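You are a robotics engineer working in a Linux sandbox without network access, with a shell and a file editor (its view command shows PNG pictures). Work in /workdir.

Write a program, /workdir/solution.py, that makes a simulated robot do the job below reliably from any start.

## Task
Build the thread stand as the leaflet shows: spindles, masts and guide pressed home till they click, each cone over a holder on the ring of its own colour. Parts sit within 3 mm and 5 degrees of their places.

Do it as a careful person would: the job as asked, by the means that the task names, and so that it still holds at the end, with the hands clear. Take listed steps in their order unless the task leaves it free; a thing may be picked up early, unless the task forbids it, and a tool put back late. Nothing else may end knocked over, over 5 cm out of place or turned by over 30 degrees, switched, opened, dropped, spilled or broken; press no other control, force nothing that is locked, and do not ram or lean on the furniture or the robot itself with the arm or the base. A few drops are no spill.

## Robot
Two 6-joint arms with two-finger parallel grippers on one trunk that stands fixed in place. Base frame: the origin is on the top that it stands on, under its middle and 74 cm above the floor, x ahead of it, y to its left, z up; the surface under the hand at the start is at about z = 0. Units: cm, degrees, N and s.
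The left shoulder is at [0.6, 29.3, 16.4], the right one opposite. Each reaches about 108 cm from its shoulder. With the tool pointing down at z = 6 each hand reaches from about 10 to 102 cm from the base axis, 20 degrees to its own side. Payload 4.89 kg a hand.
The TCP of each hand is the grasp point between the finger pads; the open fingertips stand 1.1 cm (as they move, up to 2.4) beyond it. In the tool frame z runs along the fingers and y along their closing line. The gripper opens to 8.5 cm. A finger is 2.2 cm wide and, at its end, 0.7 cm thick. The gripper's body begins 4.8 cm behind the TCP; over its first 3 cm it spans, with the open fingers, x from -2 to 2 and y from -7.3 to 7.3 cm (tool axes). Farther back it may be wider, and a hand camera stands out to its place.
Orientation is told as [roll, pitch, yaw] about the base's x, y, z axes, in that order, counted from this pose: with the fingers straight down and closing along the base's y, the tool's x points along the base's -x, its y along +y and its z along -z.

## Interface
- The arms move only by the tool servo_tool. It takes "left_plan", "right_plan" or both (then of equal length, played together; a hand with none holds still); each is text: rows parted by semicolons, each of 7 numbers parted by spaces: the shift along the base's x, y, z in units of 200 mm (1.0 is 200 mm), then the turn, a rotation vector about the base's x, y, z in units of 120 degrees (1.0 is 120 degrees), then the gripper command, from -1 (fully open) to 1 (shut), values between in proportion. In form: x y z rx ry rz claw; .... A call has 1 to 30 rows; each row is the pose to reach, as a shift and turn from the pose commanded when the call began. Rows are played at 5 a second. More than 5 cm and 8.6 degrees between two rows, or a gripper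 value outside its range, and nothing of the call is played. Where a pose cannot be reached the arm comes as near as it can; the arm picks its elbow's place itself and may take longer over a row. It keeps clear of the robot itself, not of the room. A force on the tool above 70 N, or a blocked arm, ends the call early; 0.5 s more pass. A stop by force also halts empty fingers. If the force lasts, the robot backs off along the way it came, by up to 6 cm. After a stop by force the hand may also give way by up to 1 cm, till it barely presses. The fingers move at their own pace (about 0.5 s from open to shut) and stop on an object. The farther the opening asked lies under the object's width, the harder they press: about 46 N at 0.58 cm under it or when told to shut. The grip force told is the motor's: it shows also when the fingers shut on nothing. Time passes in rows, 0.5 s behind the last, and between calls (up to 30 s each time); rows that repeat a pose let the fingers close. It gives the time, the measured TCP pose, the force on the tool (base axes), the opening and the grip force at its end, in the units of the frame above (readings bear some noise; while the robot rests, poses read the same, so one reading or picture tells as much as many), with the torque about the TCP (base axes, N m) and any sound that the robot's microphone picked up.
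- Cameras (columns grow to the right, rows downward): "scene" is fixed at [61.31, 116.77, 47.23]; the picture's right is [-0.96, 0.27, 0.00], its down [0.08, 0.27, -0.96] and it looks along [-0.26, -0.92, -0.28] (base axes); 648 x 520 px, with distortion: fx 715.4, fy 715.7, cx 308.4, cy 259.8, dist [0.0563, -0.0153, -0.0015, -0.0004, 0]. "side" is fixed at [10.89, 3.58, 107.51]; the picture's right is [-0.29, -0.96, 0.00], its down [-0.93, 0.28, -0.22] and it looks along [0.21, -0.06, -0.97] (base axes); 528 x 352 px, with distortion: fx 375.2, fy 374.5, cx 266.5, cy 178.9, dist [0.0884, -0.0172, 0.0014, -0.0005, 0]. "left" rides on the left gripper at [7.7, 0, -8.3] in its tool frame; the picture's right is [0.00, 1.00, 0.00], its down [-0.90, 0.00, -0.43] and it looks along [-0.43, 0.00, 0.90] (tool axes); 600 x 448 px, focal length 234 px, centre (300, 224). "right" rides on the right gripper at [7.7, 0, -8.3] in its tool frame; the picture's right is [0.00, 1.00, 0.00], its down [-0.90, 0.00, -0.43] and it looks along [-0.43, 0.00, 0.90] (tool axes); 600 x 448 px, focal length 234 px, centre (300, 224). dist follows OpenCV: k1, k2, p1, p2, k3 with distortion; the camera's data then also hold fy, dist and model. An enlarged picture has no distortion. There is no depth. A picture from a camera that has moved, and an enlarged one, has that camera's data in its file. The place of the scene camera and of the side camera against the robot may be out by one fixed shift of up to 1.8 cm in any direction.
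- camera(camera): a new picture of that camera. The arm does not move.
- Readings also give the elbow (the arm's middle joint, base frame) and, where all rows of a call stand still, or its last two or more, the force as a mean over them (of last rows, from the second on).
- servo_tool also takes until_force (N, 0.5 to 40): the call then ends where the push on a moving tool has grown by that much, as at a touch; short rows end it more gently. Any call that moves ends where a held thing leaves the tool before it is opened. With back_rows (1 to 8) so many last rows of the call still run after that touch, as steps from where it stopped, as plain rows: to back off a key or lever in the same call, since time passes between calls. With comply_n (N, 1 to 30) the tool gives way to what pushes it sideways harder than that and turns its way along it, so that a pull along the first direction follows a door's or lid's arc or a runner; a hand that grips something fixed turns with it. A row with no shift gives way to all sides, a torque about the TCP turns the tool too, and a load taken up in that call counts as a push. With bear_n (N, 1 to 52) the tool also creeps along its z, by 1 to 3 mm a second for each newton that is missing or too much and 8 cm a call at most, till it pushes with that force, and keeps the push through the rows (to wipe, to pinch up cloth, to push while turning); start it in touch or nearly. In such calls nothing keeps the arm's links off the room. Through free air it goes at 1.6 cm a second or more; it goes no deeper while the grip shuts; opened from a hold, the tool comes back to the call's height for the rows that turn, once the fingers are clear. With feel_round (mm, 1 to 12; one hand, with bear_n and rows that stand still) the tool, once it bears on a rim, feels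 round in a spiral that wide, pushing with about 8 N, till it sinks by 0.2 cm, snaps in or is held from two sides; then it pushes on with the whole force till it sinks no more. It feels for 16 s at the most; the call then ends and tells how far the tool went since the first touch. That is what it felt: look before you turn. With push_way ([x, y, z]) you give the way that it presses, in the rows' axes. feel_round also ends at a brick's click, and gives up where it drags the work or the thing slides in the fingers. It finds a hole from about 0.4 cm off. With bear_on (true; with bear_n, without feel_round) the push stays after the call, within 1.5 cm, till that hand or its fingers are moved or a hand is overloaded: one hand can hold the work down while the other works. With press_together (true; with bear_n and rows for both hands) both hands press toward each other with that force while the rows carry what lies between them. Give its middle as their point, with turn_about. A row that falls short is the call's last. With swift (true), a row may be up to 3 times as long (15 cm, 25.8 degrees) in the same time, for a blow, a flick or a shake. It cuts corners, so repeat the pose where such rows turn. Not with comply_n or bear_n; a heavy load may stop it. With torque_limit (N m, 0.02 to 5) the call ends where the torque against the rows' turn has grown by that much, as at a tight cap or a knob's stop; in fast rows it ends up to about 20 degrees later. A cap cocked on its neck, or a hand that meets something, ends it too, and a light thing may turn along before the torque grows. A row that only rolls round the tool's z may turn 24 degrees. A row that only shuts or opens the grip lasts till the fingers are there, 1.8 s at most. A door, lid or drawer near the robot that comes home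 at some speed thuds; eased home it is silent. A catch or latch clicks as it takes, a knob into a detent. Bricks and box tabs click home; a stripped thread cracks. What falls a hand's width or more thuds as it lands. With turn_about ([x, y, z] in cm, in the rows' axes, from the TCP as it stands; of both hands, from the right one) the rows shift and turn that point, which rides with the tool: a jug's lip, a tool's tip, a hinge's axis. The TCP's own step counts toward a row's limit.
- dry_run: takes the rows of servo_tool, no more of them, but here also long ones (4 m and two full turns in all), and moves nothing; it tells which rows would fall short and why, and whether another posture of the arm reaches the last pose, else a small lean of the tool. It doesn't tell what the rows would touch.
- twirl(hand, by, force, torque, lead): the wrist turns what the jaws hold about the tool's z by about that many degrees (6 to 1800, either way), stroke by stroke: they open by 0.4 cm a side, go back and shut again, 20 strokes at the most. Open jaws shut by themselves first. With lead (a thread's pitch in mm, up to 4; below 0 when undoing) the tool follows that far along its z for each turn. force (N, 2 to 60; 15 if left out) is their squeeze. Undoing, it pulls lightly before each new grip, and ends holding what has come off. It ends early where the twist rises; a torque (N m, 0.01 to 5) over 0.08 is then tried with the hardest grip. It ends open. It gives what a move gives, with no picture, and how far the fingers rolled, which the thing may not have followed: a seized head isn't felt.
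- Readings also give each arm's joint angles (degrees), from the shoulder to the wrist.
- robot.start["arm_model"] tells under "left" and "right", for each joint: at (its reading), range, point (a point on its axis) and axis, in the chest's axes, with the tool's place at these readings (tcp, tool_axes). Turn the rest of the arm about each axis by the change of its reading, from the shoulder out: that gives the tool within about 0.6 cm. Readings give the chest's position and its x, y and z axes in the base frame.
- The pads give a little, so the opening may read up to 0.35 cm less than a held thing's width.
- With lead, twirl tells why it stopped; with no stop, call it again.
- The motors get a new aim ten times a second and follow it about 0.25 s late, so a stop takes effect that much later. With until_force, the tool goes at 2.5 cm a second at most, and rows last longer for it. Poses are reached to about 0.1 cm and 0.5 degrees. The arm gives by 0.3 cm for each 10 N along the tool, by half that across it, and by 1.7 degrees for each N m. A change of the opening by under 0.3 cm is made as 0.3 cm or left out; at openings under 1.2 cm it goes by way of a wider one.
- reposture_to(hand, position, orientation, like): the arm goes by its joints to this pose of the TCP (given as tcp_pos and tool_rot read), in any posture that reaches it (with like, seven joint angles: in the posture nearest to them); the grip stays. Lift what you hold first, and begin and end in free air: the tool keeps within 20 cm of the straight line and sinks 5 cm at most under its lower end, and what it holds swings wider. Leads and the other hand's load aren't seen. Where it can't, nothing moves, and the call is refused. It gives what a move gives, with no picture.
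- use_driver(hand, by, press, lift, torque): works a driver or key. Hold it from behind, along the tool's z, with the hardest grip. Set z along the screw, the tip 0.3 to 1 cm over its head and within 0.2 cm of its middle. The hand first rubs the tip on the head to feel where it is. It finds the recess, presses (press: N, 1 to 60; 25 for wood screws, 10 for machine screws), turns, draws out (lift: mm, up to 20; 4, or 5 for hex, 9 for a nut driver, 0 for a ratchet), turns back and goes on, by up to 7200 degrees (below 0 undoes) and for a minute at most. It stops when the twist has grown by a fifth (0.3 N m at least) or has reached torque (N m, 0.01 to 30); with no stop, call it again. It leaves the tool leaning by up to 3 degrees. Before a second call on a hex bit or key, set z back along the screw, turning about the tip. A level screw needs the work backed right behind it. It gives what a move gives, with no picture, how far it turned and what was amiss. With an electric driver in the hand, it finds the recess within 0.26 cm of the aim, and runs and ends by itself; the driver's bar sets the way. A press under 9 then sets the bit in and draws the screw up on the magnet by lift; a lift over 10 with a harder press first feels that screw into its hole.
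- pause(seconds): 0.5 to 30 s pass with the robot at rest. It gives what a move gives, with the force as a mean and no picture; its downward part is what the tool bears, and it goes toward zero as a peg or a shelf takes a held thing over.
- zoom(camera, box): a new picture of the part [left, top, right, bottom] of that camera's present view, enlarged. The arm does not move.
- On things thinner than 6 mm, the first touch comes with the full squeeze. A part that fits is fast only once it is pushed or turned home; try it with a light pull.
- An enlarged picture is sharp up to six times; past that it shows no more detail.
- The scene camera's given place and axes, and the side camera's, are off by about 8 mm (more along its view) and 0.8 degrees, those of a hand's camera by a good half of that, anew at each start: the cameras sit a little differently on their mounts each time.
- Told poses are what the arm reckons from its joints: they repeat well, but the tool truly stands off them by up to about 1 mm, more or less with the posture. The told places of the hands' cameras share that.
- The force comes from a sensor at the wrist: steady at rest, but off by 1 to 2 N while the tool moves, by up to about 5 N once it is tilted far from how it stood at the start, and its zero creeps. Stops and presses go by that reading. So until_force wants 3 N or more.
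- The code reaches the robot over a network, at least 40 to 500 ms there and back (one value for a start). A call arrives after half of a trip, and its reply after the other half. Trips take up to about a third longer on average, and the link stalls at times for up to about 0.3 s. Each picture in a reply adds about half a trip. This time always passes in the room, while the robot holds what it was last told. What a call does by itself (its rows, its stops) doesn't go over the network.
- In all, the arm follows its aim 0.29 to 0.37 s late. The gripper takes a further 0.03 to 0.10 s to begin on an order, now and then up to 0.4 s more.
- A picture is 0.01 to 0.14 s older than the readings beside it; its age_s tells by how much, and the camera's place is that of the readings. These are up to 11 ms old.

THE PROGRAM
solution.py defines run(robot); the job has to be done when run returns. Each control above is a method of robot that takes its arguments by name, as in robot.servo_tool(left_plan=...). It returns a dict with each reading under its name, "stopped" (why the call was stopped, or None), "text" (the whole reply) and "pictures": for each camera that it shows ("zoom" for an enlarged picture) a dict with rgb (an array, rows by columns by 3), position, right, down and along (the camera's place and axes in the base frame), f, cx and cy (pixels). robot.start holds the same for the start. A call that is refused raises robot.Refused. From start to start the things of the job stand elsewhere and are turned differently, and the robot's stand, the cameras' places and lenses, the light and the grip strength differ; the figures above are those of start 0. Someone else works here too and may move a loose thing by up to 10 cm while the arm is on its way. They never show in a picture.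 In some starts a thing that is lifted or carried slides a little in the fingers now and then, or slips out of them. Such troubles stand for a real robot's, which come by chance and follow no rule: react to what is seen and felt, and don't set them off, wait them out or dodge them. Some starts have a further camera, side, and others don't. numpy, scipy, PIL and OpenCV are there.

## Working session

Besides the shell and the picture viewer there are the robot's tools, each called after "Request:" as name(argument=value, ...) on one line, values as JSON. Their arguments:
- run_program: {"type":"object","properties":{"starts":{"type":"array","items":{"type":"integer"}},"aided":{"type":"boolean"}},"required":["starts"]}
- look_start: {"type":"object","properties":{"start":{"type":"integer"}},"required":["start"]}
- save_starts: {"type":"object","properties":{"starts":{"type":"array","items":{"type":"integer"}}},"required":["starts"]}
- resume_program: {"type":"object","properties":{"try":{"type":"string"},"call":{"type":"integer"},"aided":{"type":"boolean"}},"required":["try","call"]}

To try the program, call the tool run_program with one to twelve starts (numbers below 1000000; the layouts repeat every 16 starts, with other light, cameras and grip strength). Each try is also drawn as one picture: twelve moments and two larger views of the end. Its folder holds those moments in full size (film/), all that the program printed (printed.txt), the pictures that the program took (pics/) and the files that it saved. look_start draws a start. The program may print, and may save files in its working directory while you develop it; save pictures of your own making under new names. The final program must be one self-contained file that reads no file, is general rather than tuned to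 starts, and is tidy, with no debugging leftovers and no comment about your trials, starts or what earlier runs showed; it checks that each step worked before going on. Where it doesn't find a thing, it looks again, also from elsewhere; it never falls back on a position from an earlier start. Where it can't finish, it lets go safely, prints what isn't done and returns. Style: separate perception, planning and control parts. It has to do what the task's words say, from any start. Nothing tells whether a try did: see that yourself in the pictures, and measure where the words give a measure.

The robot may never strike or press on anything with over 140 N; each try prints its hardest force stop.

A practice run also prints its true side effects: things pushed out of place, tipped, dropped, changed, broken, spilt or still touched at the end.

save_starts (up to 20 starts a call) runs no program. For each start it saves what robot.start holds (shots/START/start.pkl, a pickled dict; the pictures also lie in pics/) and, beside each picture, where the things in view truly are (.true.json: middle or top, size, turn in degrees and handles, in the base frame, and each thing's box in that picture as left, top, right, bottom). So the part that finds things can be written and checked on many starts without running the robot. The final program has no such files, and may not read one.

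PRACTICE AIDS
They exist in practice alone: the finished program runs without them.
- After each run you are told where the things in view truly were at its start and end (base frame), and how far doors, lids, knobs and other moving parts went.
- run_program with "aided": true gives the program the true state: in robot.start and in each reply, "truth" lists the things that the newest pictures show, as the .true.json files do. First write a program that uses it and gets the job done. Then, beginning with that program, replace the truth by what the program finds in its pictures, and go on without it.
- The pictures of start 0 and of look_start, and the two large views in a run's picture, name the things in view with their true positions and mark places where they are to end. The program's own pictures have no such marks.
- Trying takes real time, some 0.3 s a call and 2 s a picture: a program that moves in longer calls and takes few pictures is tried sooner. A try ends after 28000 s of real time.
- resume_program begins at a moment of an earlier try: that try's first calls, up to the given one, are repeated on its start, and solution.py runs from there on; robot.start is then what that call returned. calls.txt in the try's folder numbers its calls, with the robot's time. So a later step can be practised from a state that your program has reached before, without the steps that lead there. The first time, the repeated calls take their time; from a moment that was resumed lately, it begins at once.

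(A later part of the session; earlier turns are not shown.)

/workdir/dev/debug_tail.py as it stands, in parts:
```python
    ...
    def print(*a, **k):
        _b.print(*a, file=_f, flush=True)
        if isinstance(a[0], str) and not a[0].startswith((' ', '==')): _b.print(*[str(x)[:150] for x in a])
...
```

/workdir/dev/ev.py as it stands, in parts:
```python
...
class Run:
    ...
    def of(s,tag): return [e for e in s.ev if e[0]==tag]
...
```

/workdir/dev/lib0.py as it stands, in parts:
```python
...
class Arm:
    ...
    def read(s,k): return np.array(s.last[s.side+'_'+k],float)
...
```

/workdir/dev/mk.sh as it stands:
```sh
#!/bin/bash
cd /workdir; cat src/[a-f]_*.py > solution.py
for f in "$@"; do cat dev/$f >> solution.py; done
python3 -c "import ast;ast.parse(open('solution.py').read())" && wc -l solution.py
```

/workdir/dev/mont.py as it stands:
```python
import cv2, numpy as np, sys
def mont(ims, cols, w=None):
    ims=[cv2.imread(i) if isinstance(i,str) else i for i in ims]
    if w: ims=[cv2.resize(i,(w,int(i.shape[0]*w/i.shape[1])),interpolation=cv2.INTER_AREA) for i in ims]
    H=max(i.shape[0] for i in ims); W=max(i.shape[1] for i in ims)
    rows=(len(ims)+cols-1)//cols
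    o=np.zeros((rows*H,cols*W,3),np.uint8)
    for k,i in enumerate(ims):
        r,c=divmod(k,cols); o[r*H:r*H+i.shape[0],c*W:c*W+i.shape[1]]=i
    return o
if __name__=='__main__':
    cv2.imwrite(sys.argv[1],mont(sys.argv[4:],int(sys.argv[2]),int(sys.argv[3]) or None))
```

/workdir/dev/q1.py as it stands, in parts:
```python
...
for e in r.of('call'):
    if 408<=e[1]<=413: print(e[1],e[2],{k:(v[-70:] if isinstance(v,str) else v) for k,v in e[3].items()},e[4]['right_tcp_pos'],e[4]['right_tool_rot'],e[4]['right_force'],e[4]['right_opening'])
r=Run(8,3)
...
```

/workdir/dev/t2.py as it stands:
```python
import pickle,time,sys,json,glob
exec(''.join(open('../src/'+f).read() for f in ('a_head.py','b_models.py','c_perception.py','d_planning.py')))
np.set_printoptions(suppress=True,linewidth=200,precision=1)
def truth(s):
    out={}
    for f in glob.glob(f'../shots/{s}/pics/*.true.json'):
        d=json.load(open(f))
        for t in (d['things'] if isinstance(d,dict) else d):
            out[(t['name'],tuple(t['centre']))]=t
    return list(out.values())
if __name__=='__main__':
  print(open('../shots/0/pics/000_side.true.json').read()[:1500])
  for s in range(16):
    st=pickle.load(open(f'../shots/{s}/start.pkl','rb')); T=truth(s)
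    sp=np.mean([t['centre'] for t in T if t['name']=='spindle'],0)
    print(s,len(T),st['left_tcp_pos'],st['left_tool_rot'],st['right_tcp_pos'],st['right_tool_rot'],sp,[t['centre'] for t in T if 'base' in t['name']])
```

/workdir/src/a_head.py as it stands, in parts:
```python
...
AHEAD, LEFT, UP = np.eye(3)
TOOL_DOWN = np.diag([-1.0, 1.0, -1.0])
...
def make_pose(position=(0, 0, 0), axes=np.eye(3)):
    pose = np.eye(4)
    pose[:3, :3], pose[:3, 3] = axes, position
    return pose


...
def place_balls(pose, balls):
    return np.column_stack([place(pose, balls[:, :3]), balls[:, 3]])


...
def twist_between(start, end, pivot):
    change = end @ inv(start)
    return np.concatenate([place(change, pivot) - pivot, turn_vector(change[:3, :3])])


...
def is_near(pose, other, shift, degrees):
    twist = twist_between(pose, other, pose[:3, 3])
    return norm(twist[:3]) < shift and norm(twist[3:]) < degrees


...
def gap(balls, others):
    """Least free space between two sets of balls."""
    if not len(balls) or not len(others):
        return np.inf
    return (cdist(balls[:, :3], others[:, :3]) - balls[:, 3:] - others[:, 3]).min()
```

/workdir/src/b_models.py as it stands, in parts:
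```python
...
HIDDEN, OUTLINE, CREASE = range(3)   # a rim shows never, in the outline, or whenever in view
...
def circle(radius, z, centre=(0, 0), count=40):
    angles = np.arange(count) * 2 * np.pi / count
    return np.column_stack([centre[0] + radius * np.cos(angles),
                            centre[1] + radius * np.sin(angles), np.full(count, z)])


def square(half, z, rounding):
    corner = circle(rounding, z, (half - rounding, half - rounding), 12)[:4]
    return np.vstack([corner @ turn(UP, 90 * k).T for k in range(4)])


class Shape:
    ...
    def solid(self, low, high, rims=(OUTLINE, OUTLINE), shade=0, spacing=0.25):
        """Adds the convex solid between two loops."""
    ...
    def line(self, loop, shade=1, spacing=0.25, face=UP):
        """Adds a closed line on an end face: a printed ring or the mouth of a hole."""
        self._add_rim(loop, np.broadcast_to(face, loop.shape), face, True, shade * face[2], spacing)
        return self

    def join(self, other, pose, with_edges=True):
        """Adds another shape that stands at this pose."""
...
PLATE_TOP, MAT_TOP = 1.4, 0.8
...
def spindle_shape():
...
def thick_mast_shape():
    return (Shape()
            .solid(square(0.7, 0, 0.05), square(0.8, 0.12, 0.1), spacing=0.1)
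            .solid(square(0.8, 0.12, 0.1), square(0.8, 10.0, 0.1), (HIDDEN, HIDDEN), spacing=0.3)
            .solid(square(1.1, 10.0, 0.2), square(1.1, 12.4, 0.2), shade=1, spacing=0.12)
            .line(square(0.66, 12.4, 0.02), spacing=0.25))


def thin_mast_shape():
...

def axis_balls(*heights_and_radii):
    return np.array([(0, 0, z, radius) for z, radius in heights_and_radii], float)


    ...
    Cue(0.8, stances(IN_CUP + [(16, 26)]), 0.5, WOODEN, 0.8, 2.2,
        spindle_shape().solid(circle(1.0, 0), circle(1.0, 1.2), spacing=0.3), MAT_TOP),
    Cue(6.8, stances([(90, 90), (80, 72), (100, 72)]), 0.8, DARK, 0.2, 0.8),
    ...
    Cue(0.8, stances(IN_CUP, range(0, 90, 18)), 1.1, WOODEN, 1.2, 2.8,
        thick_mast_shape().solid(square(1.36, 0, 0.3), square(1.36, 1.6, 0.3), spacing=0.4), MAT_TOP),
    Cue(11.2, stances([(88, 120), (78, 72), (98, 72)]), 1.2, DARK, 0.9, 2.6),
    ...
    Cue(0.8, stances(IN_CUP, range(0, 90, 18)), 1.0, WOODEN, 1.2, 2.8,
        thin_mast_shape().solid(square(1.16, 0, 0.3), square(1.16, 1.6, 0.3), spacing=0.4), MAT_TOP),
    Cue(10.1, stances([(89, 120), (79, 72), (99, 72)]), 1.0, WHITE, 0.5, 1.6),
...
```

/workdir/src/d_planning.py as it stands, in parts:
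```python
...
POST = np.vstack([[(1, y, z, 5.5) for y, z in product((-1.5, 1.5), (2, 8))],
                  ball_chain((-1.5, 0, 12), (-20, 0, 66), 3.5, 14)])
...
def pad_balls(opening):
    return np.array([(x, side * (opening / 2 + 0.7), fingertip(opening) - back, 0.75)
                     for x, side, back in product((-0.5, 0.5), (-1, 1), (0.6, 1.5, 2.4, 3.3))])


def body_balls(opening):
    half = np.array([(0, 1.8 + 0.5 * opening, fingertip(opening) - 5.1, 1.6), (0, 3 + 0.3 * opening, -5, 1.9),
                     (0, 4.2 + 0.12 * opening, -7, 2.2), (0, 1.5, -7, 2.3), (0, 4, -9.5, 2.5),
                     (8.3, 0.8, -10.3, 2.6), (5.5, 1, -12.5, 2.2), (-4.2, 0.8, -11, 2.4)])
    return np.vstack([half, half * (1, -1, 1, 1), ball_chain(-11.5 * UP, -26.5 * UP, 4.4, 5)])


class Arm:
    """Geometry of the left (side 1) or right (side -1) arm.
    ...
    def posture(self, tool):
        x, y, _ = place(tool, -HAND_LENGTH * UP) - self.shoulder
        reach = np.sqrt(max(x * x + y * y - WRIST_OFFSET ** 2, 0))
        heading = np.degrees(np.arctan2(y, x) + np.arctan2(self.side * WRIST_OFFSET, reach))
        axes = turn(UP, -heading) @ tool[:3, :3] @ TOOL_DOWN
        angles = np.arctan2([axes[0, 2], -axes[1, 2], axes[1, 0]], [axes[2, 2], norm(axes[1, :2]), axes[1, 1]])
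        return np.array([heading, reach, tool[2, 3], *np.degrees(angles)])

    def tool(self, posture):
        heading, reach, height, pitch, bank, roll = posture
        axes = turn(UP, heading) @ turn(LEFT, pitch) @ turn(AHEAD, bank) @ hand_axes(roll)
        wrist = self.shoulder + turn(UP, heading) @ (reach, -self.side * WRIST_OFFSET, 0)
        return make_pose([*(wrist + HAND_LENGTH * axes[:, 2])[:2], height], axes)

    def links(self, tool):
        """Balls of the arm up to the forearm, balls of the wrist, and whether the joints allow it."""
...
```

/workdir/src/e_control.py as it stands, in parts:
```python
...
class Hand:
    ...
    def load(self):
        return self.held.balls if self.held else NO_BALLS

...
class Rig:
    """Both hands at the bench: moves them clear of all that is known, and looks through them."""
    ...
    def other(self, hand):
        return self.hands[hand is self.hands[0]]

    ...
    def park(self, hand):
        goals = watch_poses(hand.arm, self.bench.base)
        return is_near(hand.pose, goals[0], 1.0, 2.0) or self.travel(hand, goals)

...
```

```bash
cd /workdir/dev && cat > q5.py <<'E'
from ev import *
def hp(rep,s): return make_pose(rep[s+'_tcp_pos'],Rotation.from_euler("xyz",rep[s+'_tool_rot'],degrees=True).as_matrix()@TOOL_DOWN)
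for st in range(8):
  r=Run(8,st); last=None
  for e in r.of('call'):
    if e[2]!='servo_tool': continue
    s='left' if 'left_plan' in e[3] else 'right'; arm=Arm(1 if s=='left' else -1); T=hp(e[4],s)
    a,w,ok=arm.links(T); op=e[4][s+'_opening']; h=place_balls(T,np.vstack([body_balls(op),pad_balls(op)]))
    def g(A,B):
        d=cdist(A[:,:3],B[:,:3])-A[:,3:]-B[:,3]; i,j=np.unravel_index(d.argmin(),d.shape); return '%.2f(%d,%d)'%(d.min(),i,j)
    out=[v for k,v in e[4].items() if 'out of reach' in k]
    if (out or gap(h,a)<2) and (last is None or not is_near(T,last,.3,1)):
        last=T; print(st,e[1],s,arm.posture(T),'hand-arm',g(h,a),'wrist-arm',g(w,a[:19]),'post',g(np.vstack([a,w,h]),POST),e[4][s+'_joint angles'],str(out)[-60:])
E
python3 q5.py; grep -l dry_run ../runs/*/calls.txt; grep -h -A3 "dry" ../runs/00[1-6]*/printed.txt | cut -c1-400 | head -20
```

```text
0 195 right [-48.7   16.91   6.06   0.14   0.01 -48.5 ] hand-arm 2.37(13,8) wrist-arm 3.54(0,4) post 7.06(22,12) [-48.6, -40.8, 0.0, 158.6, 117.7, 90.0, 48.6] ld meet the robot's body; short by 0.5 cm and 0.0 degrees)"]
0 248 right [ -32.76   20.27    8.55   24.74  -14.83 -150.39] hand-arm 2.50(10,7) wrist-arm 8.93(0,4) post 9.02(22,13) [-32.7, -34.2, 0.0, 150.8, 91.9, 104.8, 150.4] ld meet the robot's body; short by 0.7 cm and 0.0 degrees)"]
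4 196 right [  14.34   17.49    5.33    8.05  -13.06 -121.68] hand-arm 3.27(10,7) wrist-arm 3.70(0,4) post 14.78(8,1) [14.3, -38.3, 0.0, 158.4, 112.1, 103.0, 121.7] ld meet the robot's body; short by 0.4 cm and 0.0 degrees)"]
5 196 right [ -4.22  16.91   6.17   0.14   0.01 -50.58] hand-arm 2.63(13,8) wrist-arm 3.64(0,4) post 15.05(8,1) [-4.3, -41.1, 0.0, 158.5, 117.3, 89.9, 50.5] ld meet the robot's body; short by 0.6 cm and 0.0 degrees)"]
5 244 right [-21.43  18.     4.96   6.44 -13.24  64.17] hand-arm 3.50(5,5) wrist-arm 3.48(0,4) post 9.67(22,13) [-21.3, -35.5, 0.0, 158.8, 116.9, 103.3, -64.0] ld meet the robot's body; short by 0.4 cm and 0.0 degrees)"]
6 246 right [  17.39   17.33    5.25    8.54  -15.17 -160.9 ] hand-arm 2.67(15,6) wrist-arm 3.43(0,4) post 14.98(8,1) [17.4, -38.3, 0.0, 158.9, 112.1, 105.2, 160.9] ld meet the robot's body; short by 0.5 cm and 0.0 degrees)"]
../runs/002_start0/calls.txt
```

```bash
cd /workdir && python3 - <<'E'
import re
p='src/b_models.py'; s=open(p).read()
s=s.replace("""            .solid(square(1.1, 10.0, 0.2), square(1.1, 12.4, 0.2), shade=1, spacing=0.12)
            .line(square(0.66, 12.4, 0.02), spacing=0.25))""","""            .solid(square(1.075, 10.0, 0.17), square(1.075, 12.4, 0.17), shade=1, spacing=0.12)
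            .line(square(0.75, 12.4, 0.02), spacing=0.25))""")
s=s.replace("spindle_shape().solid(circle(1.0, 0), circle(1.0, 1.2), spacing=0.3), MAT_TOP)","with_cup(spindle_shape(), circle(1.0, 0), 1.0), MAT_TOP)")
s=s.replace("thick_mast_shape().solid(square(1.36, 0, 0.3), square(1.36, 1.6, 0.3), spacing=0.4), MAT_TOP)","with_cup(thick_mast_shape(), square(1.35, 0, 0.3), 1.5), MAT_TOP)")
s=s.replace("thin_mast_shape().solid(square(1.16, 0, 0.3), square(1.16, 1.6, 0.3), spacing=0.4), MAT_TOP)","with_cup(thin_mast_shape(), square(1.15, 0, 0.3), 1.5), MAT_TOP)")
s=s.replace('''def axis_balls(''','''def with_cup(shape, rim, height):
    return shape.solid(rim, rim + height * UP, (OUTLINE, CREASE), spacing=0.3)


def axis_balls(''')
open(p,'w').write(s)
E
cat > dev/tail_dry.py <<'E'


def run(robot):
    import pickle, time
    rig = Rig(robot); rng = np.random.default_rng(int(abs(robot.start['left_tcp_pos'][0]) * 100)); out = []
    for h in rig.hands + rig.hands[:1]: rig.park(h)
    t0 = time.time()
    for hand in rig.hands:
        arm = hand.arm; n = 0
        while n < 450:
            q = np.array([rng.uniform(-80, 80), rng.uniform(12, 45), rng.uniform(2, 28), rng.uniform(-60, 70), rng.uniform(-64, 64), rng.uniform(-168, 168)])
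            if rng.random() < .5: q[3:5] *= .4
            T = arm.tool(q); a, w, ok = arm.links(T)
            if not ok: continue
            h = place_balls(T, np.vstack([body_balls(8.5), pad_balls(8.5)]))
            g = min(gap(h, a), gap(w, a[:19]), gap(np.vstack([a, w, h]), POST))
            if not (-.5 < g < 5 or rng.random() < .02) or g < -.5: continue
            q2 = q.copy(); q2[1] += 14; S = arm.tool(q2)
            if not arm.links(S)[2]: continue
            start = hand.pose; q0 = arm.posture(start)
            poses = [arm.tool(q0 + (q2 - q0) * k / 5) for k in range(1, 6)] + [T]
            tw = [twist_between(start, p, start[:3, 3]) for p in poses]
            if max(norm(t[3:]) for t in tw) > 172: continue
            rows = ";".join(" ".join(f"{v:.5f}" for v in (*t[:3] / 20, *t[3:] / 120, -1)) for t in tw)
            try: r = robot.dry_run(**{hand.name + '_plan': rows})
            except robot.Refused as e: r = {'text': 'REFUSED ' + str(e)}
            out.append((hand.name, q, rig.other(hand).pose, r)); n += 1
    pickle.dump(out, open('dry.pkl', 'wb')); print(len(out), time.time() - t0)
E
dev/mk.sh tail_dry.py
```

```text
1509 solution.py
```

Request:
run_program(starts=[0,1,2], aided=true)

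```text
start 0: the program ran to its end; ended at 112 s after 904 calls; force stops 0; side effects: none; picture: runs/009_start0/film.png
truly, at the start (base frame, cm): thread stand base middle [26.5, -4.4, 1.8], turned -23.0 degrees; cone holder middle [8.4, -21.3, 1.8], turned 81.0 degrees; thread cone middle [44.0, -7.1, 5.1], turned 35.0 degrees; cone holder middle [28.7, -33.5, 2.6], turned 144.0 degrees; thread cone middle [38.9, 40.0, 5.6], turned 120.0 degrees; cone holder middle [18.8, -41.6, 2.2], turned 33.0 degrees; thread cone middle [35.7, 21.4, 5.9], turned 170.0 degrees; cone holder middle [27.2, -45.8, 2.6], turned 110.0 degrees; thread cone middle [53.4, 23.3, 5.6], turned -102.0 degrees; spindle middle [34.5, -24.6, 4.9], turned 90.0 degrees; spindle middle [34.5, -31.2, 4.9], turned 90.0 degrees; spindle middle [34.5, -37.8, 4.9], turned 90.0 degrees; spindle middle [34.5, -44.4, 4.9], turned 90.0 degrees; thick mast middle [44.0, -29.0, 7.0], turned -90.0 degrees; thin mast middle [44.0, -40.0, 6.7], turned -90.0 degrees; thread guide middle [8.1, 23.0, 1.6], turned -91.0 degrees
truly, at the end (base frame, cm): thread stand base middle [26.5, -4.4, 1.8], turned -23.0 degrees; cone holder middle [8.4, -21.3, 1.8], turned 81.0 degrees; thread cone middle [44.0, -7.1, 5.1], turned 35.0 degrees; cone holder middle [28.7, -33.5, 2.6], turned 144.0 degrees; thread cone middle [38.9, 40.0, 5.6], turned 120.0 degrees; cone holder middle [18.8, -41.6, 2.2], turned 33.0 degrees; thread cone middle [35.7, 21.4, 5.9], turned 170.0 degrees; cone holder middle [27.2, -45.8, 2.6], turned 110.0 degrees; thread cone middle [53.4, 23.3, 5.6], turned -102.0 degrees; spindle middle [34.5, -24.6, 4.9], turned 90.0 degrees; spindle middle [34.5, -31.2,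 4.9], turned 90.0 degrees; spindle middle [34.5, -37.8, 4.9], turned 90.0 degrees; spindle middle [34.5, -44.4, 4.9], turned 90.0 degrees; thick mast middle [44.0, -29.0, 7.0], turned -90.0 degrees; thin mast middle [44.0, -40.0, 6.7], turned -90.0 degrees; thread guide middle [8.1, 23.0, 1.6], turned -91.0 degrees
900 158.4997148513794

start 1: the program ran to its end; ended at 225 s after 904 calls; force stops 0; side effects: none; picture: runs/009_start1/film.png
truly, at the start (base frame, cm): thread stand base middle [27.7, 0.9, 1.8], turned -77.0 degrees; cone holder middle [28.9, -15.5, 2.6], turned -34.0 degrees; thread cone middle [39.9, 17.9, 5.9], turned -37.0 degrees; cone holder middle [26.8, -27.6, 2.6], turned 85.0 degrees; thread cone middle [34.5, 45.3, 5.6], turned -60.0 degrees; cone holder middle [18.5, -31.6, 2.3], turned -109.0 degrees; thread cone middle [38.9, 29.1, 5.9], turned -37.0 degrees; cone holder middle [18.4, -18.1, 2.3], turned -18.0 degrees; thread cone middle [45.6, 40.5, 5.9], turned 91.0 degrees; spindle middle [33.8, -19.3, 4.9], turned 90.0 degrees; spindle middle [33.8, -25.9, 4.9], turned 90.0 degrees; spindle middle [33.9, -32.5, 4.9], turned 90.0 degrees; spindle middle [33.9, -39.1, 4.9], turned 90.0 degrees; thick mast middle [43.3, -23.7, 7.0], turned -90.0 degrees; thin mast middle [43.4, -34.7, 6.7], turned -90.0 degrees; thread guide middle [11.4, 26.9, 1.6], turned 28.0 degrees
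truly, at the end (base frame, cm): thread stand base middle [27.7, 0.9, 1.8], turned -77.0 degrees; cone holder middle [28.9, -15.5, 2.6], turned -34.0 degrees; thread cone middle [39.9, 17.9, 5.9], turned -37.0 degrees; cone holder middle [26.8, -27.6, 2.6], turned 85.0 degrees; thread cone middle [34.5, 45.3, 5.6], turned -60.0 degrees; cone holder middle [18.5, -31.6, 2.3], turned -109.0 degrees; thread cone middle [38.9, 29.1, 5.9], turned -37.0 degrees; cone holder middle [18.4, -18.1, 2.3], turned -18.0 degrees; thread cone middle [45.6, 40.5, 5.9], turned 91.0 degrees; spindle middle [33.8, -19.3, 4.9], turned 90.0 degrees; spindle middle [33.8, -25.9, 4.9], turned 90.0 degrees; spindle middle [33.9, -32.5, 4.9], turned 90.0 degrees; spindle middle [33.9, -39.1, 4.9], turned 90.0 degrees; thick mast middle [43.3, -23.7, 7.0], turned -90.0 degrees; thin mast middle [43.4, -34.7, 6.7], turned -90.0 degrees; thread guide middle [11.4, 26.9, 1.6], turned 28.0 degrees
900 227.0575532913208

start 2: the program ran to its end; ended at 447 s after 904 calls; force stops 0; side effects: none; picture: runs/009_start2/film.png
truly, at the start (base frame, cm): thread stand base middle [26.7, -0.4, 1.8], turned 0.0 degrees; cone holder middle [19.6, -13.2, 2.2], turned -127.0 degrees; thread cone middle [45.1, 7.0, 5.1], turned -102.0 degrees; cone holder middle [28.8, -25.6, 2.6], turned -156.0 degrees; thread cone middle [31.7, 41.4, 5.9], turned 71.0 degrees; cone holder middle [23.3, -31.0, 2.6], turned -91.0 degrees; thread cone middle [44.5, 42.6, 5.9], turned 62.0 degrees; cone holder middle [7.1, -16.8, 1.8], turned -33.0 degrees; thread cone middle [53.1, 34.3, 5.7], turned -91.0 degrees; spindle middle [34.5, -19.6, 4.9], turned 90.0 degrees; spindle middle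 [34.5, -26.2, 4.9], turned 90.0 degrees; spindle middle [34.5, -32.8, 4.9], turned 90.0 degrees; spindle middle [34.5, -39.4, 4.9], turned 90.0 degrees; thick mast middle [44.0, -24.0, 7.0], turned -90.0 degrees; thin mast middle [44.0, -35.0, 6.7], turned -90.0 degrees; thread guide middle [8.3, 24.3, 1.6], turned -170.0 degrees
truly, at the end (base frame, cm): thread stand base middle [26.7, -0.4, 1.8], turned 0.0 degrees; cone holder middle [19.6, -13.2, 2.2], turned -127.0 degrees; thread cone middle [45.1, 7.0, 5.1], turned -102.0 degrees; cone holder middle [28.8, -25.6, 2.6], turned -156.0 degrees; thread cone middle [31.7, 41.4, 5.9], turned 71.0 degrees; cone holder middle [23.3, -31.0, 2.6], turned -91.0 degrees; thread cone middle [44.5, 42.6, 5.9], turned 62.0 degrees; cone holder middle [7.1, -16.8, 1.8], turned -33.0 degrees; thread cone middle [53.1, 34.3, 5.7], turned -91.0 degrees; spindle middle [34.5, -19.6, 4.9], turned 90.0 degrees; spindle middle [34.5, -26.2, 4.9], turned 90.0 degrees; spindle middle [34.5, -32.8, 4.9], turned 90.0 degrees; spindle middle [34.5, -39.4, 4.9], turned 90.0 degrees; thick mast middle [44.0, -24.0, 7.0], turned -90.0 degrees; thin mast middle [44.0, -35.0, 6.7], turned -90.0 degrees; thread guide middle [8.3, 24.3, 1.6], turned -170.0 degrees
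900 360.2803421020508
```

```bash
cd /workdir/dev && cat > q6.py <<'E'
from ev import *
import re
D=sum((pickle.load(open('../runs/009_start%d/dry.pkl'%s,'rb')) for s in range(3)),[])
c=Counter(re.sub(r'-?\d+\.?\d*','N',d[3]['text'])[:260] for d in D)
for k,v in c.most_common(9): print(v,k)
print([d[3] for d in D if 'short' in d[3]['text']][0])
E
python3 q6.py
```

```text
1678 every row is in reach
165 left hand would fall short: row N (row N: the arm would meet the robot's body; short by N cm and N degrees; no clear posture reaches the last pose from here; it does with the tool turned by [N, N, N] degrees about the base axes)
131 right hand would fall short: row N (row N: the arm would meet the robot's body; short by N cm and N degrees; no clear posture reaches the last pose from here; it does with the tool turned by [N, N, N] degrees about the base axes)
84 right hand would fall short: row N, N, N (row N: joint N at its end (N is at the shoulder); short by N cm and N degrees; another posture of the arm reaches the last pose)
82 left hand would fall short: row N, N, N (row N: joint N at its end (N is at the shoulder); short by N cm and N degrees; another posture of the arm reaches the last pose)
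74 right hand would fall short: row N, N (row N: joint N at its end (N is at the shoulder); short by N cm and N degrees; another posture of the arm reaches the last pose)
61 right hand would fall short: row N, N (row N: the arm would meet the robot's body; short by N cm and N degrees; another posture of the arm reaches the last pose)
60 left hand would fall short: row N, N (row N: joint N at its end (N is at the shoulder); short by N cm and N degrees; another posture of the arm reaches the last pose)
54 left hand would fall short: row N, N (row N: the arm would meet the robot's body; short by N cm and N degrees; another posture of the arm reaches the last pose)
{'stopped': None, 'text': "right hand would fall short: row 5, 6 (row 5: the arm would meet the robot's body; short by 2.8 cm and 6.0 degrees; another posture of the arm reaches the last pose)", 'right hand would fall short': "row 5, 6 (row 5: the arm would meet the robot's body; short by 2.8 cm and 6.0 degrees; another posture of the arm reaches the last pose)", 'truth': [{'name': 'thread stand base', 'centre': [26.5, -4.4, 1.8], 'size': [17.2, 17.2, 3.6], 'yaw': -23.0, 'tilt': 0, 'foot_top_z': [0.0, 3.6]}, {'name': 'cone holder', 'centre': [8.4, -21.3, 1.8], 'size': [3.6, 3.6, 3.6], 'yaw': 81.0, 'tilt': 0, 'foot_top_z': [0.0, 3.6]}, {'name': 'thread cone', 'centre': [44.0, -7.1, 5.1], 'size': [5.6, 5.6, 10.2], 'yaw': 35.0, 'tilt': 0, 'foot_top_z': [0.0, 10.2]}, {'name': 'cone holder', 'centre': [28.7, -33.5, 2.6], 'size': [3.6, 3.6, 3.6], 'yaw': 144.0, 'tilt': 0, 'foot_top_z': [0.8, 4.4]}, {'name': 'thread cone', 'centre': [38.9, 40.0, 5.6], 'size': [5.6, 5.6, 10.2], 'yaw': 120.0, 'tilt': 13, 'foot_top_z': [-0.2, 11.4]}, {'name': 'cone holder', 'centre': [18.8, -41.6, 2.2], 'size': [3.6, 3.6, 3.6], 'yaw': 33.0,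 'tilt': 16, 'foot_top_z': [-0.2, 4.7]}, {'name': 'thread cone', 'centre': [35.7, 21.4, 5.9], 'size': [5.6, 5.6, 10.2], 'yaw': 170.0, 'tilt': 0, 'foot_top_z': [0.8, 11.0]}, {'name': 'cone holder', 'centre': [27.2, -45.8, 2.6], 'size': [3.6, 3.6, 3.6], 'yaw': 110.0, 'tilt': 0, 'foot_top_z': [0.8, 4.4]}, {'name': 'thread cone', 'centre': [53.4, 23.3, 5.6], 'size': [5.6, 5.6, 10.2], 'yaw': -102.0, 'tilt': 14, 'foot_top_z': [-0.1, 11.4]}, {'name': 'spindle', 'centre': [34.5, -24.6, 4.9], 'size': [0.8, 0.8, 8.2], 'yaw': 90.0, 'tilt': 0, 'foot_top_z': [0.8, 9.0]}, {'name': 'spindle', 'centre': [34.5, -31.2, 4.9], 'size': [0.8, 0.8, 8.2], 'yaw': 90.0, 'tilt': 0, 'foot_top_z': [0.8, 9.0]}, {'name': 'spindle', 'centre': [34.5, -37.8, 4.9], 'size': [0.8, 0.8, 8.2], 'yaw': 90.0, 'tilt': 0, 'foot_top_z': [0.8, 9.0]}, {'name': 'spindle', 'centre': [34.5, -44.4, 4.9], 'size': [0.8, 0.8, 8.2], 'yaw': 90.0, 'tilt': 0, 'foot_top_z': [0.8, 9.0]}, {'name': 'thick mast', 'centre': [44.0, -29.0, 7.0], 'size': [2.2, 2.2, 12.4], 'yaw': -90.0, 'tilt': 0, 'foot_top_z': [0.8, 13.2]}, {'name': 'thin mast', 'centre': [44.0, -40.0, 6.7], 'size': [1.6, 1.6, 11.8], 'yaw': -90.0, 'tilt': 0, 'foot_top_z': [0.8, 12.6]}, {'name': 'thread guide', 'centre': [8.1, 23.0, 1.6], 'size': [10.8, 10.8, 3.1], 'yaw': -91.0, 'tilt': 0, 'foot_top_z': [0.0, 3.1]}], 'pictures': {}}
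```

```bash
cd /workdir/dev && cat > q6.py <<'E'
from ev import *
import re
D=sum((pickle.load(open('../runs/009_start%d/dry.pkl'%s,'rb')) for s in range(3)),[])
print(Counter(re.findall(r'joint (\d)',' '.join(d[3]['text'] for d in D))))
R=[]
for s,q,o,r in D:
    t=r['text']; arm=Arm(1 if s=='left' else -1); T=arm.tool(q); a,w,ok=arm.links(T); h=place_balls(T,np.vstack([body_balls(8.5),pad_balls(8.5)]))
    if 'every row' in t: y=0
    elif "short: row 6 (row 6: the arm would meet" in t: y=1
    elif 'short: row 6' in t: print(s,q,t[:110]); continue
    else: continue
    def g(A,B):
        d=cdist(A[:,:3],B[:,:3])-A[:,3:]-B[:,3]; i,j=np.unravel_index(d.argmin(),d.shape); return d.min(),i,j
    R.append([y,*g(h,a),*g(w,a[:19]),*g(np.vstack([a,w,h]),POST),*g(a[27:],a[:9]),*q])
R=np.array(R); print(len(R),R[:,0].sum()); np.save('dry.npy',R)
G=R[:,[1,4,7]]
for k,nm in enumerate(('hand-arm','wrist-arm','post')):
    m=(np.delete(G,k,1)>4.3).all(1); print(nm)
    for lo in np.arange(-.5,5,.5): mm=m&(G[:,k]>=lo)&(G[:,k]<lo+.5); print('  ',lo,mm.sum(),int(R[mm,0].sum()),Counter((int(i),int(j)) for i,j in R[mm&(R[:,0]>0)][:,[2+3*k,3+3*k]]).most_common(6))
J=np.array([[*d[1],d[0]=='left',int(re.findall(r'joint (\d)',d[3]['text'])[0])] for d in D if 'joint' in d[3]['text']]); print(J[:25])
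E
python3 q6.py
```

```text
Counter({'6': 388})
2043 365.0
hand-arm
   -0.5 66 33 [((8, 8), 2), ((21, 8), 2), ((0, 3), 2), ((0, 6), 2), ((5, 8), 2), ((21, 5), 1)]
   0.0 76 45 [((29, 8), 5), ((5, 7), 4), ((33, 8), 3), ((25, 8), 3), ((13, 8), 3), ((29, 5), 2)]
   0.5 77 34 [((0, 6), 4), ((13, 8), 3), ((33, 8), 3), ((33, 4), 2), ((25, 4), 2), ((29, 4), 2)]
   1.0 99 40 [((33, 8), 4), ((29, 7), 2), ((29, 8), 2), ((29, 6), 2), ((33, 5), 2), ((25, 5), 2)]
   1.5 89 21 [((29, 7), 2), ((0, 7), 2), ((33, 6), 2), ((21, 0), 2), ((25, 10), 1), ((25, 8), 1)]
   2.0 117 11 [((12, 32), 3), ((25, 1), 1), ((25, 4), 1), ((29, 0), 1), ((33, 8), 1), ((29, 7), 1)]
   2.5 126 0 []
   3.0 149 0 []
   3.5 148 0 []
   4.0 164 0 []
   4.5 170 0 []
wrist-arm
   -0.5 0 0 []
   0.0 0 0 []
   0.5 0 0 []
   1.0 0 0 []
   1.5 0 0 []
   2.0 7 7 [((0, 4), 7)]
   2.5 27 27 [((0, 4), 18), ((5, 10), 9)]
   3.0 31 14 [((0, 4), 9), ((5, 10), 5)]
   3.5 23 1 [((5, 10), 1)]
   4.0 33 0 []
   4.5 32 0 []
post
   -0.5 28 19 [((70, 6), 2), ((19, 10), 2), ((49, 1), 1), ((66, 6), 1), ((62, 5), 1), ((22, 11), 1)]
   0.0 24 12 [((43, 1), 1), ((41, 7), 1), ((49, 6), 1), ((70, 7), 1), ((74, 6), 1), ((51, 7), 1)]
   0.5 32 6 [((49, 8), 1), ((19, 10), 1), ((56, 9), 1), ((42, 7), 1), ((66, 3), 1), ((62, 6), 1)]
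   1.0 29 3 [((49, 6), 1), ((70, 5), 1), ((62, 3), 1)]
   1.5 20 3 [((41, 7), 2), ((49, 8), 1)]
   2.0 33 1 [((54, 8), 1)]
   2.5 33 2 [((46, 8), 1), ((56, 8), 1)]
   3.0 38 3 [((41, 5), 1), ((49, 8), 1), ((70, 7), 1)]
   3.5 45 2 [((43, 7), 1), ((40, 9), 1)]
   4.0 39 5 [((66, 6), 1), ((74, 8), 1), ((63, 3), 1), ((54, 7), 1), ((43, 6), 1)]
   4.5 52 2 [((54, 8), 1), ((49, 6), 1)]
[[ -35.43   31.85   12.3   -38.22  -63.05 -112.99    0.      6.  ]
 [ -20.18   27.14    4.41  -46.87   36.34 -117.48    0.      6.  ]
 [ -21.71   14.39   14.56    7.34  -19.07 -151.21    0.      6.  ]
 [ -56.5    18.22   21.8     3.72   15.93  -94.45    0.      6.  ]
 [  24.23   43.94   26.49   14.11  -43.19 -144.52    0.      6.  ]
 [ -70.35   35.42    4.56   57.13  -59.28 -111.63    0.      6.  ]
 [ -61.17   16.58   20.15   13.14  -19.39 -104.17    0.      6.  ]
 [  47.94   20.39    8.51  -13.88  -24.33 -155.8     0.      6.  ]
 [ -70.09   42.88   10.61  -19.51  -59.01  -82.14    0.      6.  ]
 [   1.42   30.6    24.44   45.67  -42.47 -159.07    0.      6.  ]
 [  39.47   15.46   14.4    23.63   15.63 -151.56    0.      6.  ]
 [  68.4    18.54    3.71   22.87   14.34 -166.12    0.      6.  ]
 [ -22.47   23.35   16.49  -38.78  -40.42 -160.27    0.      6.  ]
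 [  -9.54   34.      5.8     2.42   11.8  -113.58    0.      6.  ]
 [ -27.47   13.78   25.67   11.75   -5.62  -77.27    0.      6.  ]
 [  -2.82   13.91   20.95    9.7    -4.13 -114.62    0.      6.  ]
 [  44.04   18.61   20.9    56.67   59.98 -110.96    0.      6.  ]
 [  -6.99   16.61   22.52   22.26   18.56  -91.02    0.      6.  ]
 [ -53.32   43.77    3.02   33.72  -52.24 -125.5     0.      6.  ]
 [ -78.09   21.98   10.71  -26.72   32.1  -100.54    0.      6.  ]
 [ -59.92   33.42    5.62   55.5    16.41  -34.7     0.      6.  ]
 [ -39.41   30.8    20.91   50.9   -26.97  -72.67    0.      6.  ]
 [ -75.86   16.93   24.6    19.95  -11.08 -100.66    0.      6.  ]
 [ -23.6    22.01   27.47  -37.02  -59.83 -144.27    0.      6.  ]
 [  -4.5    32.48    4.88  -53.85   29.65 -125.      0.      6.  ]]
```

```bash
cd /workdir/dev && grep -c snap ../runs/008_*/log.txt; grep -c "bear_n': [2-5]" ../runs/008_*/log.txt; cat > q7.py <<'E'
from ev import *
for st in range(8):
    r=Run(8,st); seen=[]; first=None
    for e in r.of('call'):
        T=e[4].get('truth')
        if not T: continue
        if first is None: first=T; prev=T
        if len(T)==len(prev):
            for a,b in zip(prev,T):
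                d=norm(np.subtract(a['centre'],b['centre']))
                if d>1 and a['name']==b['name'] and abs(a['centre'][2]-b['centre'][2])<1 and b['centre'][2]<8: print(st,e[1],e[4].get('t'),a['name'],a['centre'],a['yaw'],'->',b['centre'],b['yaw'],b['tilt'],e[4].get('left_tcp_pos'),e[4].get('right_tcp_pos'))
        prev=T
E
python3 q7.py; cat t3.py; grep -h "sees_seated cone s" ../runs/008_*/log.txt | cut -c1-170
```

```text
../runs/008_start0/log.txt:4
../runs/008_start1/log.txt:4
../runs/008_start2/log.txt:6
../runs/008_start3/log.txt:3
../runs/008_start4/log.txt:7
../runs/008_start5/log.txt:7
../runs/008_start6/log.txt:5
../runs/008_start7/log.txt:7
../runs/008_start0/log.txt:0
../runs/008_start1/log.txt:0
../runs/008_start2/log.txt:0
../runs/008_start3/log.txt:0
../runs/008_start4/log.txt:0
../runs/008_start5/log.txt:0
../runs/008_start6/log.txt:0
../runs/008_start7/log.txt:0
4 163 219.9 cone holder [29.6, -32.7, 2.6] -164.0 -> [26.6, -28.1, 2.6] -168.0 0 [40.6, 32.69, 34.95] [29.61, -32.64, 9.47]
4 165 221.5 cone holder [26.2, -27.4, 2.6] -169.0 -> [24.1, -24.4, 2.6] -168.0 0 [40.6, 32.68, 34.95] [29.66, -32.65, 13.48]
from t2 import *
KIND={'spindle':SPINDLE,'cone holder':HOLDER,'thread cone':CONE,'thick mast':THICK_MAST,'thin mast':THIN_MAST,'thread guide':GUIDE}
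def bench_of(s,rng):
    T=truth(s); b=Bench()
    for t in T:
        if 'base' in t['name']: b.base=make_pose(np.array(t['centre'])*(1,1,0),turn(UP,t['yaw'])); continue
        k=KIND[t['name']]; a=rng.uniform(0,6.28); R=turn((np.cos(a),np.sin(a),0),t['tilt'])@turn(UP,t['yaw'])
        b.loose.append(Part(k,make_pose(t['centre']-R@k.middle,R)))
    b.lay_out_seats([None]*4); b.locate_rack(); return b
ARMS=[Arm(1),Arm(-1)]
if __name__=='__main__':
  for s in map(int,sys.argv[1:]) if sys.argv[1:] else range(16):
    rng=np.random.default_rng(s); b=bench_of(s,rng); t0=time.time()
    park={}
    for a in ARMS:
        park[a]=next(p for p in watch_poses(a,b) if Space(a,b.balls(),NO_BALLS,b.rack).clearance(p,8.5)>0.5)
    print('start',s,[p[:3,3] for p in park.values()])
    for seat in b.seats:
        part=next(p for p in b.loose if seat.takes(p)); opts=[]
        for a,o in (ARMS,ARMS[::-1]):
            sp=Space(a,b.balls(part),o.balls(park[o],8.5),b.rack)
            opts+=[(c,t,a,sp) for c,t in grasp_options(sp,part,b.seated(seat))]
        opts.sort(key=lambda o:o[0]); ok=False
        for k,(c,t,a,sp) in enumerate(opts[:12]):
            ih=inv(t)@squared_up(part); load=place_balls(ih,part.kind.balls); K=part.kind
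            st=seat_poses(sp,b.seated(seat),ih)[0]
            r1=sp.route(park[a],stand_off(part,t),K.gape); r2=sp.route(shifted(t,2.5*UP),shifted(st[1],(K.mouth-K.home+HOVER)*UP),K.width,load)
            if r1 and r2: ok=True;break
        if not ok: print('   FAIL',part.kind.name,part.middle,len(opts),opts and (bool(r1),bool(r2)))
        elif k or c>22 or angle_between(t[:3,2],-UP)>5: print('   ',k,part.kind.name,part.middle,'side',a.side,'cost %.0f seat %.0f'%(c,st[0]),'lean %.0f'%angle_between(t[:3,2],-part.pose[:3,2]),a.posture(t),'clr %.1f %.1f'%(sp.clearance(t,K.gape),sp.clearance(st[1],K.gape)))
        b.loose.remove(part); seat.filled=True
    print('   time %.0f'%(time.time()-t0))
  #313 sees_seated cone sup 0.84 moved [-0.02 -0.05  0.07  0.2  -0.28 -0.86] [31.36  4.45  6.56] tilt 0.3 ERR [-0.04  0.05  0.06] true tilt 0
  #336 sees_seated cone sup 0.83 moved [-0.   -0.03  0.16 -0.1  -0.65  0.26] [21.73  4.42  6.67] tilt 0.6 ERR [-0.07  0.02  0.17] true tilt 0
  #360 sees_seated cone sup 0.79 moved [-0.03 -0.06  0.12  0.16 -0.45  4.61] [21.83 -5.26  6.62] tilt 0.5 ERR [-0.07  0.04  0.12] true tilt 0
  #386 sees_seated cone sup 0.80 moved [ 0.    0.09  0.03 -0.06 -0.23 -1.75] [31.47 -5.    6.5 ] tilt 0.2 ERR [-0.03 -0.   -0.  ] true tilt 0
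  #323 sees_seated cone sup 0.86 moved [ 0.05  0.07  0.08  0.17 -0.5  -0.55] [44.97  3.93  6.56] tilt 0.5 ERR [-0.03  0.03  0.06] true tilt 0
  #346 sees_seated cone sup 0.81 moved [ 0.07 -0.06  0.05  0.03 -0.43 -3.46] [35.44  3.03  6.55] tilt 0.4 ERR [0.04 0.03 0.05] true tilt 0
  #398 sees_seated cone sup 0.73 moved [ 0.05  0.05  0.04  0.24 -0.31 -0.73] [36.21 -6.47  6.54] tilt 0.4 ERR [0.01 0.03 0.04] true tilt 0
  #422 sees_seated cone sup 0.81 moved [ 0.09  0.12  0.1   0.01 -0.53  0.79] [45.82 -5.57  6.59] tilt 0.6 ERR [0.02 0.03 0.09] true tilt 0
  #343 sees_seated cone sup 0.77 moved [-0.16 -0.03  0.05  0.11 -0.26  0.08] [37.    6.02  6.55] tilt 0.3 ERR [-0.    0.02  0.05] true tilt 0
  #366 sees_seated cone sup 0.74 moved [-0.1  -0.04  0.05  0.02 -0.24  2.52] [27.55  4.98  6.56] tilt 0.3 ERR [-0.05 -0.02  0.06] true tilt 0
  #390 sees_seated cone sup 0.73 moved [ 0.04  0.    0.06  0.18 -0.24 -0.04] [28.68 -4.49  6.57] tilt 0.3 ERR [-0.02  0.01  0.07] true tilt 0
  #416 sees_seated cone sup 0.65 moved [ 0.06  0.02  0.06  0.11 -0.31 -3.5 ] [38.25 -3.5   6.54] tilt 0.3 ERR [-0.05  0.    0.04] true tilt 0
  #316 sees_seated cone sup 0.81 moved [ 0.06 -0.07  0.1   0.31 -0.3   2.77] [37.91  6.5   6.57] tilt 0.4 ERR [ 0.01 -0.    0.07] true tilt 0
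  #339 sees_seated cone sup 0.78 moved [-0.05 -0.03  0.07  0.03 -0.33  1.92] [30.02  0.96  6.57] tilt 0.3 ERR [0.02 0.06 0.07] true tilt 0
  #309 sees_seated cone sup 0.78 moved [-0.01  0.03  0.13 -0.05 -0.48 -0.44] [20.76  6.12  6.62] tilt 0.5 ERR [-0.04  0.02  0.12] true tilt 0
  #333 sees_seated cone sup 0.73 moved [ 0.04 -0.02  0.08  0.14 -0.26 -0.29] [20.38 -3.5   6.57] tilt 0.3 ERR [-0.02 -0.    0.07] true tilt 0
  #358 sees_seated cone sup 0.72 moved [ 0.06  0.02  0.02  0.08 -0.2   2.6 ] [29.98 -3.93  6.49] tilt 0.2 ERR [-0.02 -0.03 -0.01] true tilt 0
  #382 sees_seated cone sup 0.76 moved [-0.06 -0.02  0.04  0.12 -0.27  2.82] [30.31  5.62  6.52] tilt 0.3 ERR [0.01 0.02 0.02] true tilt 0
```

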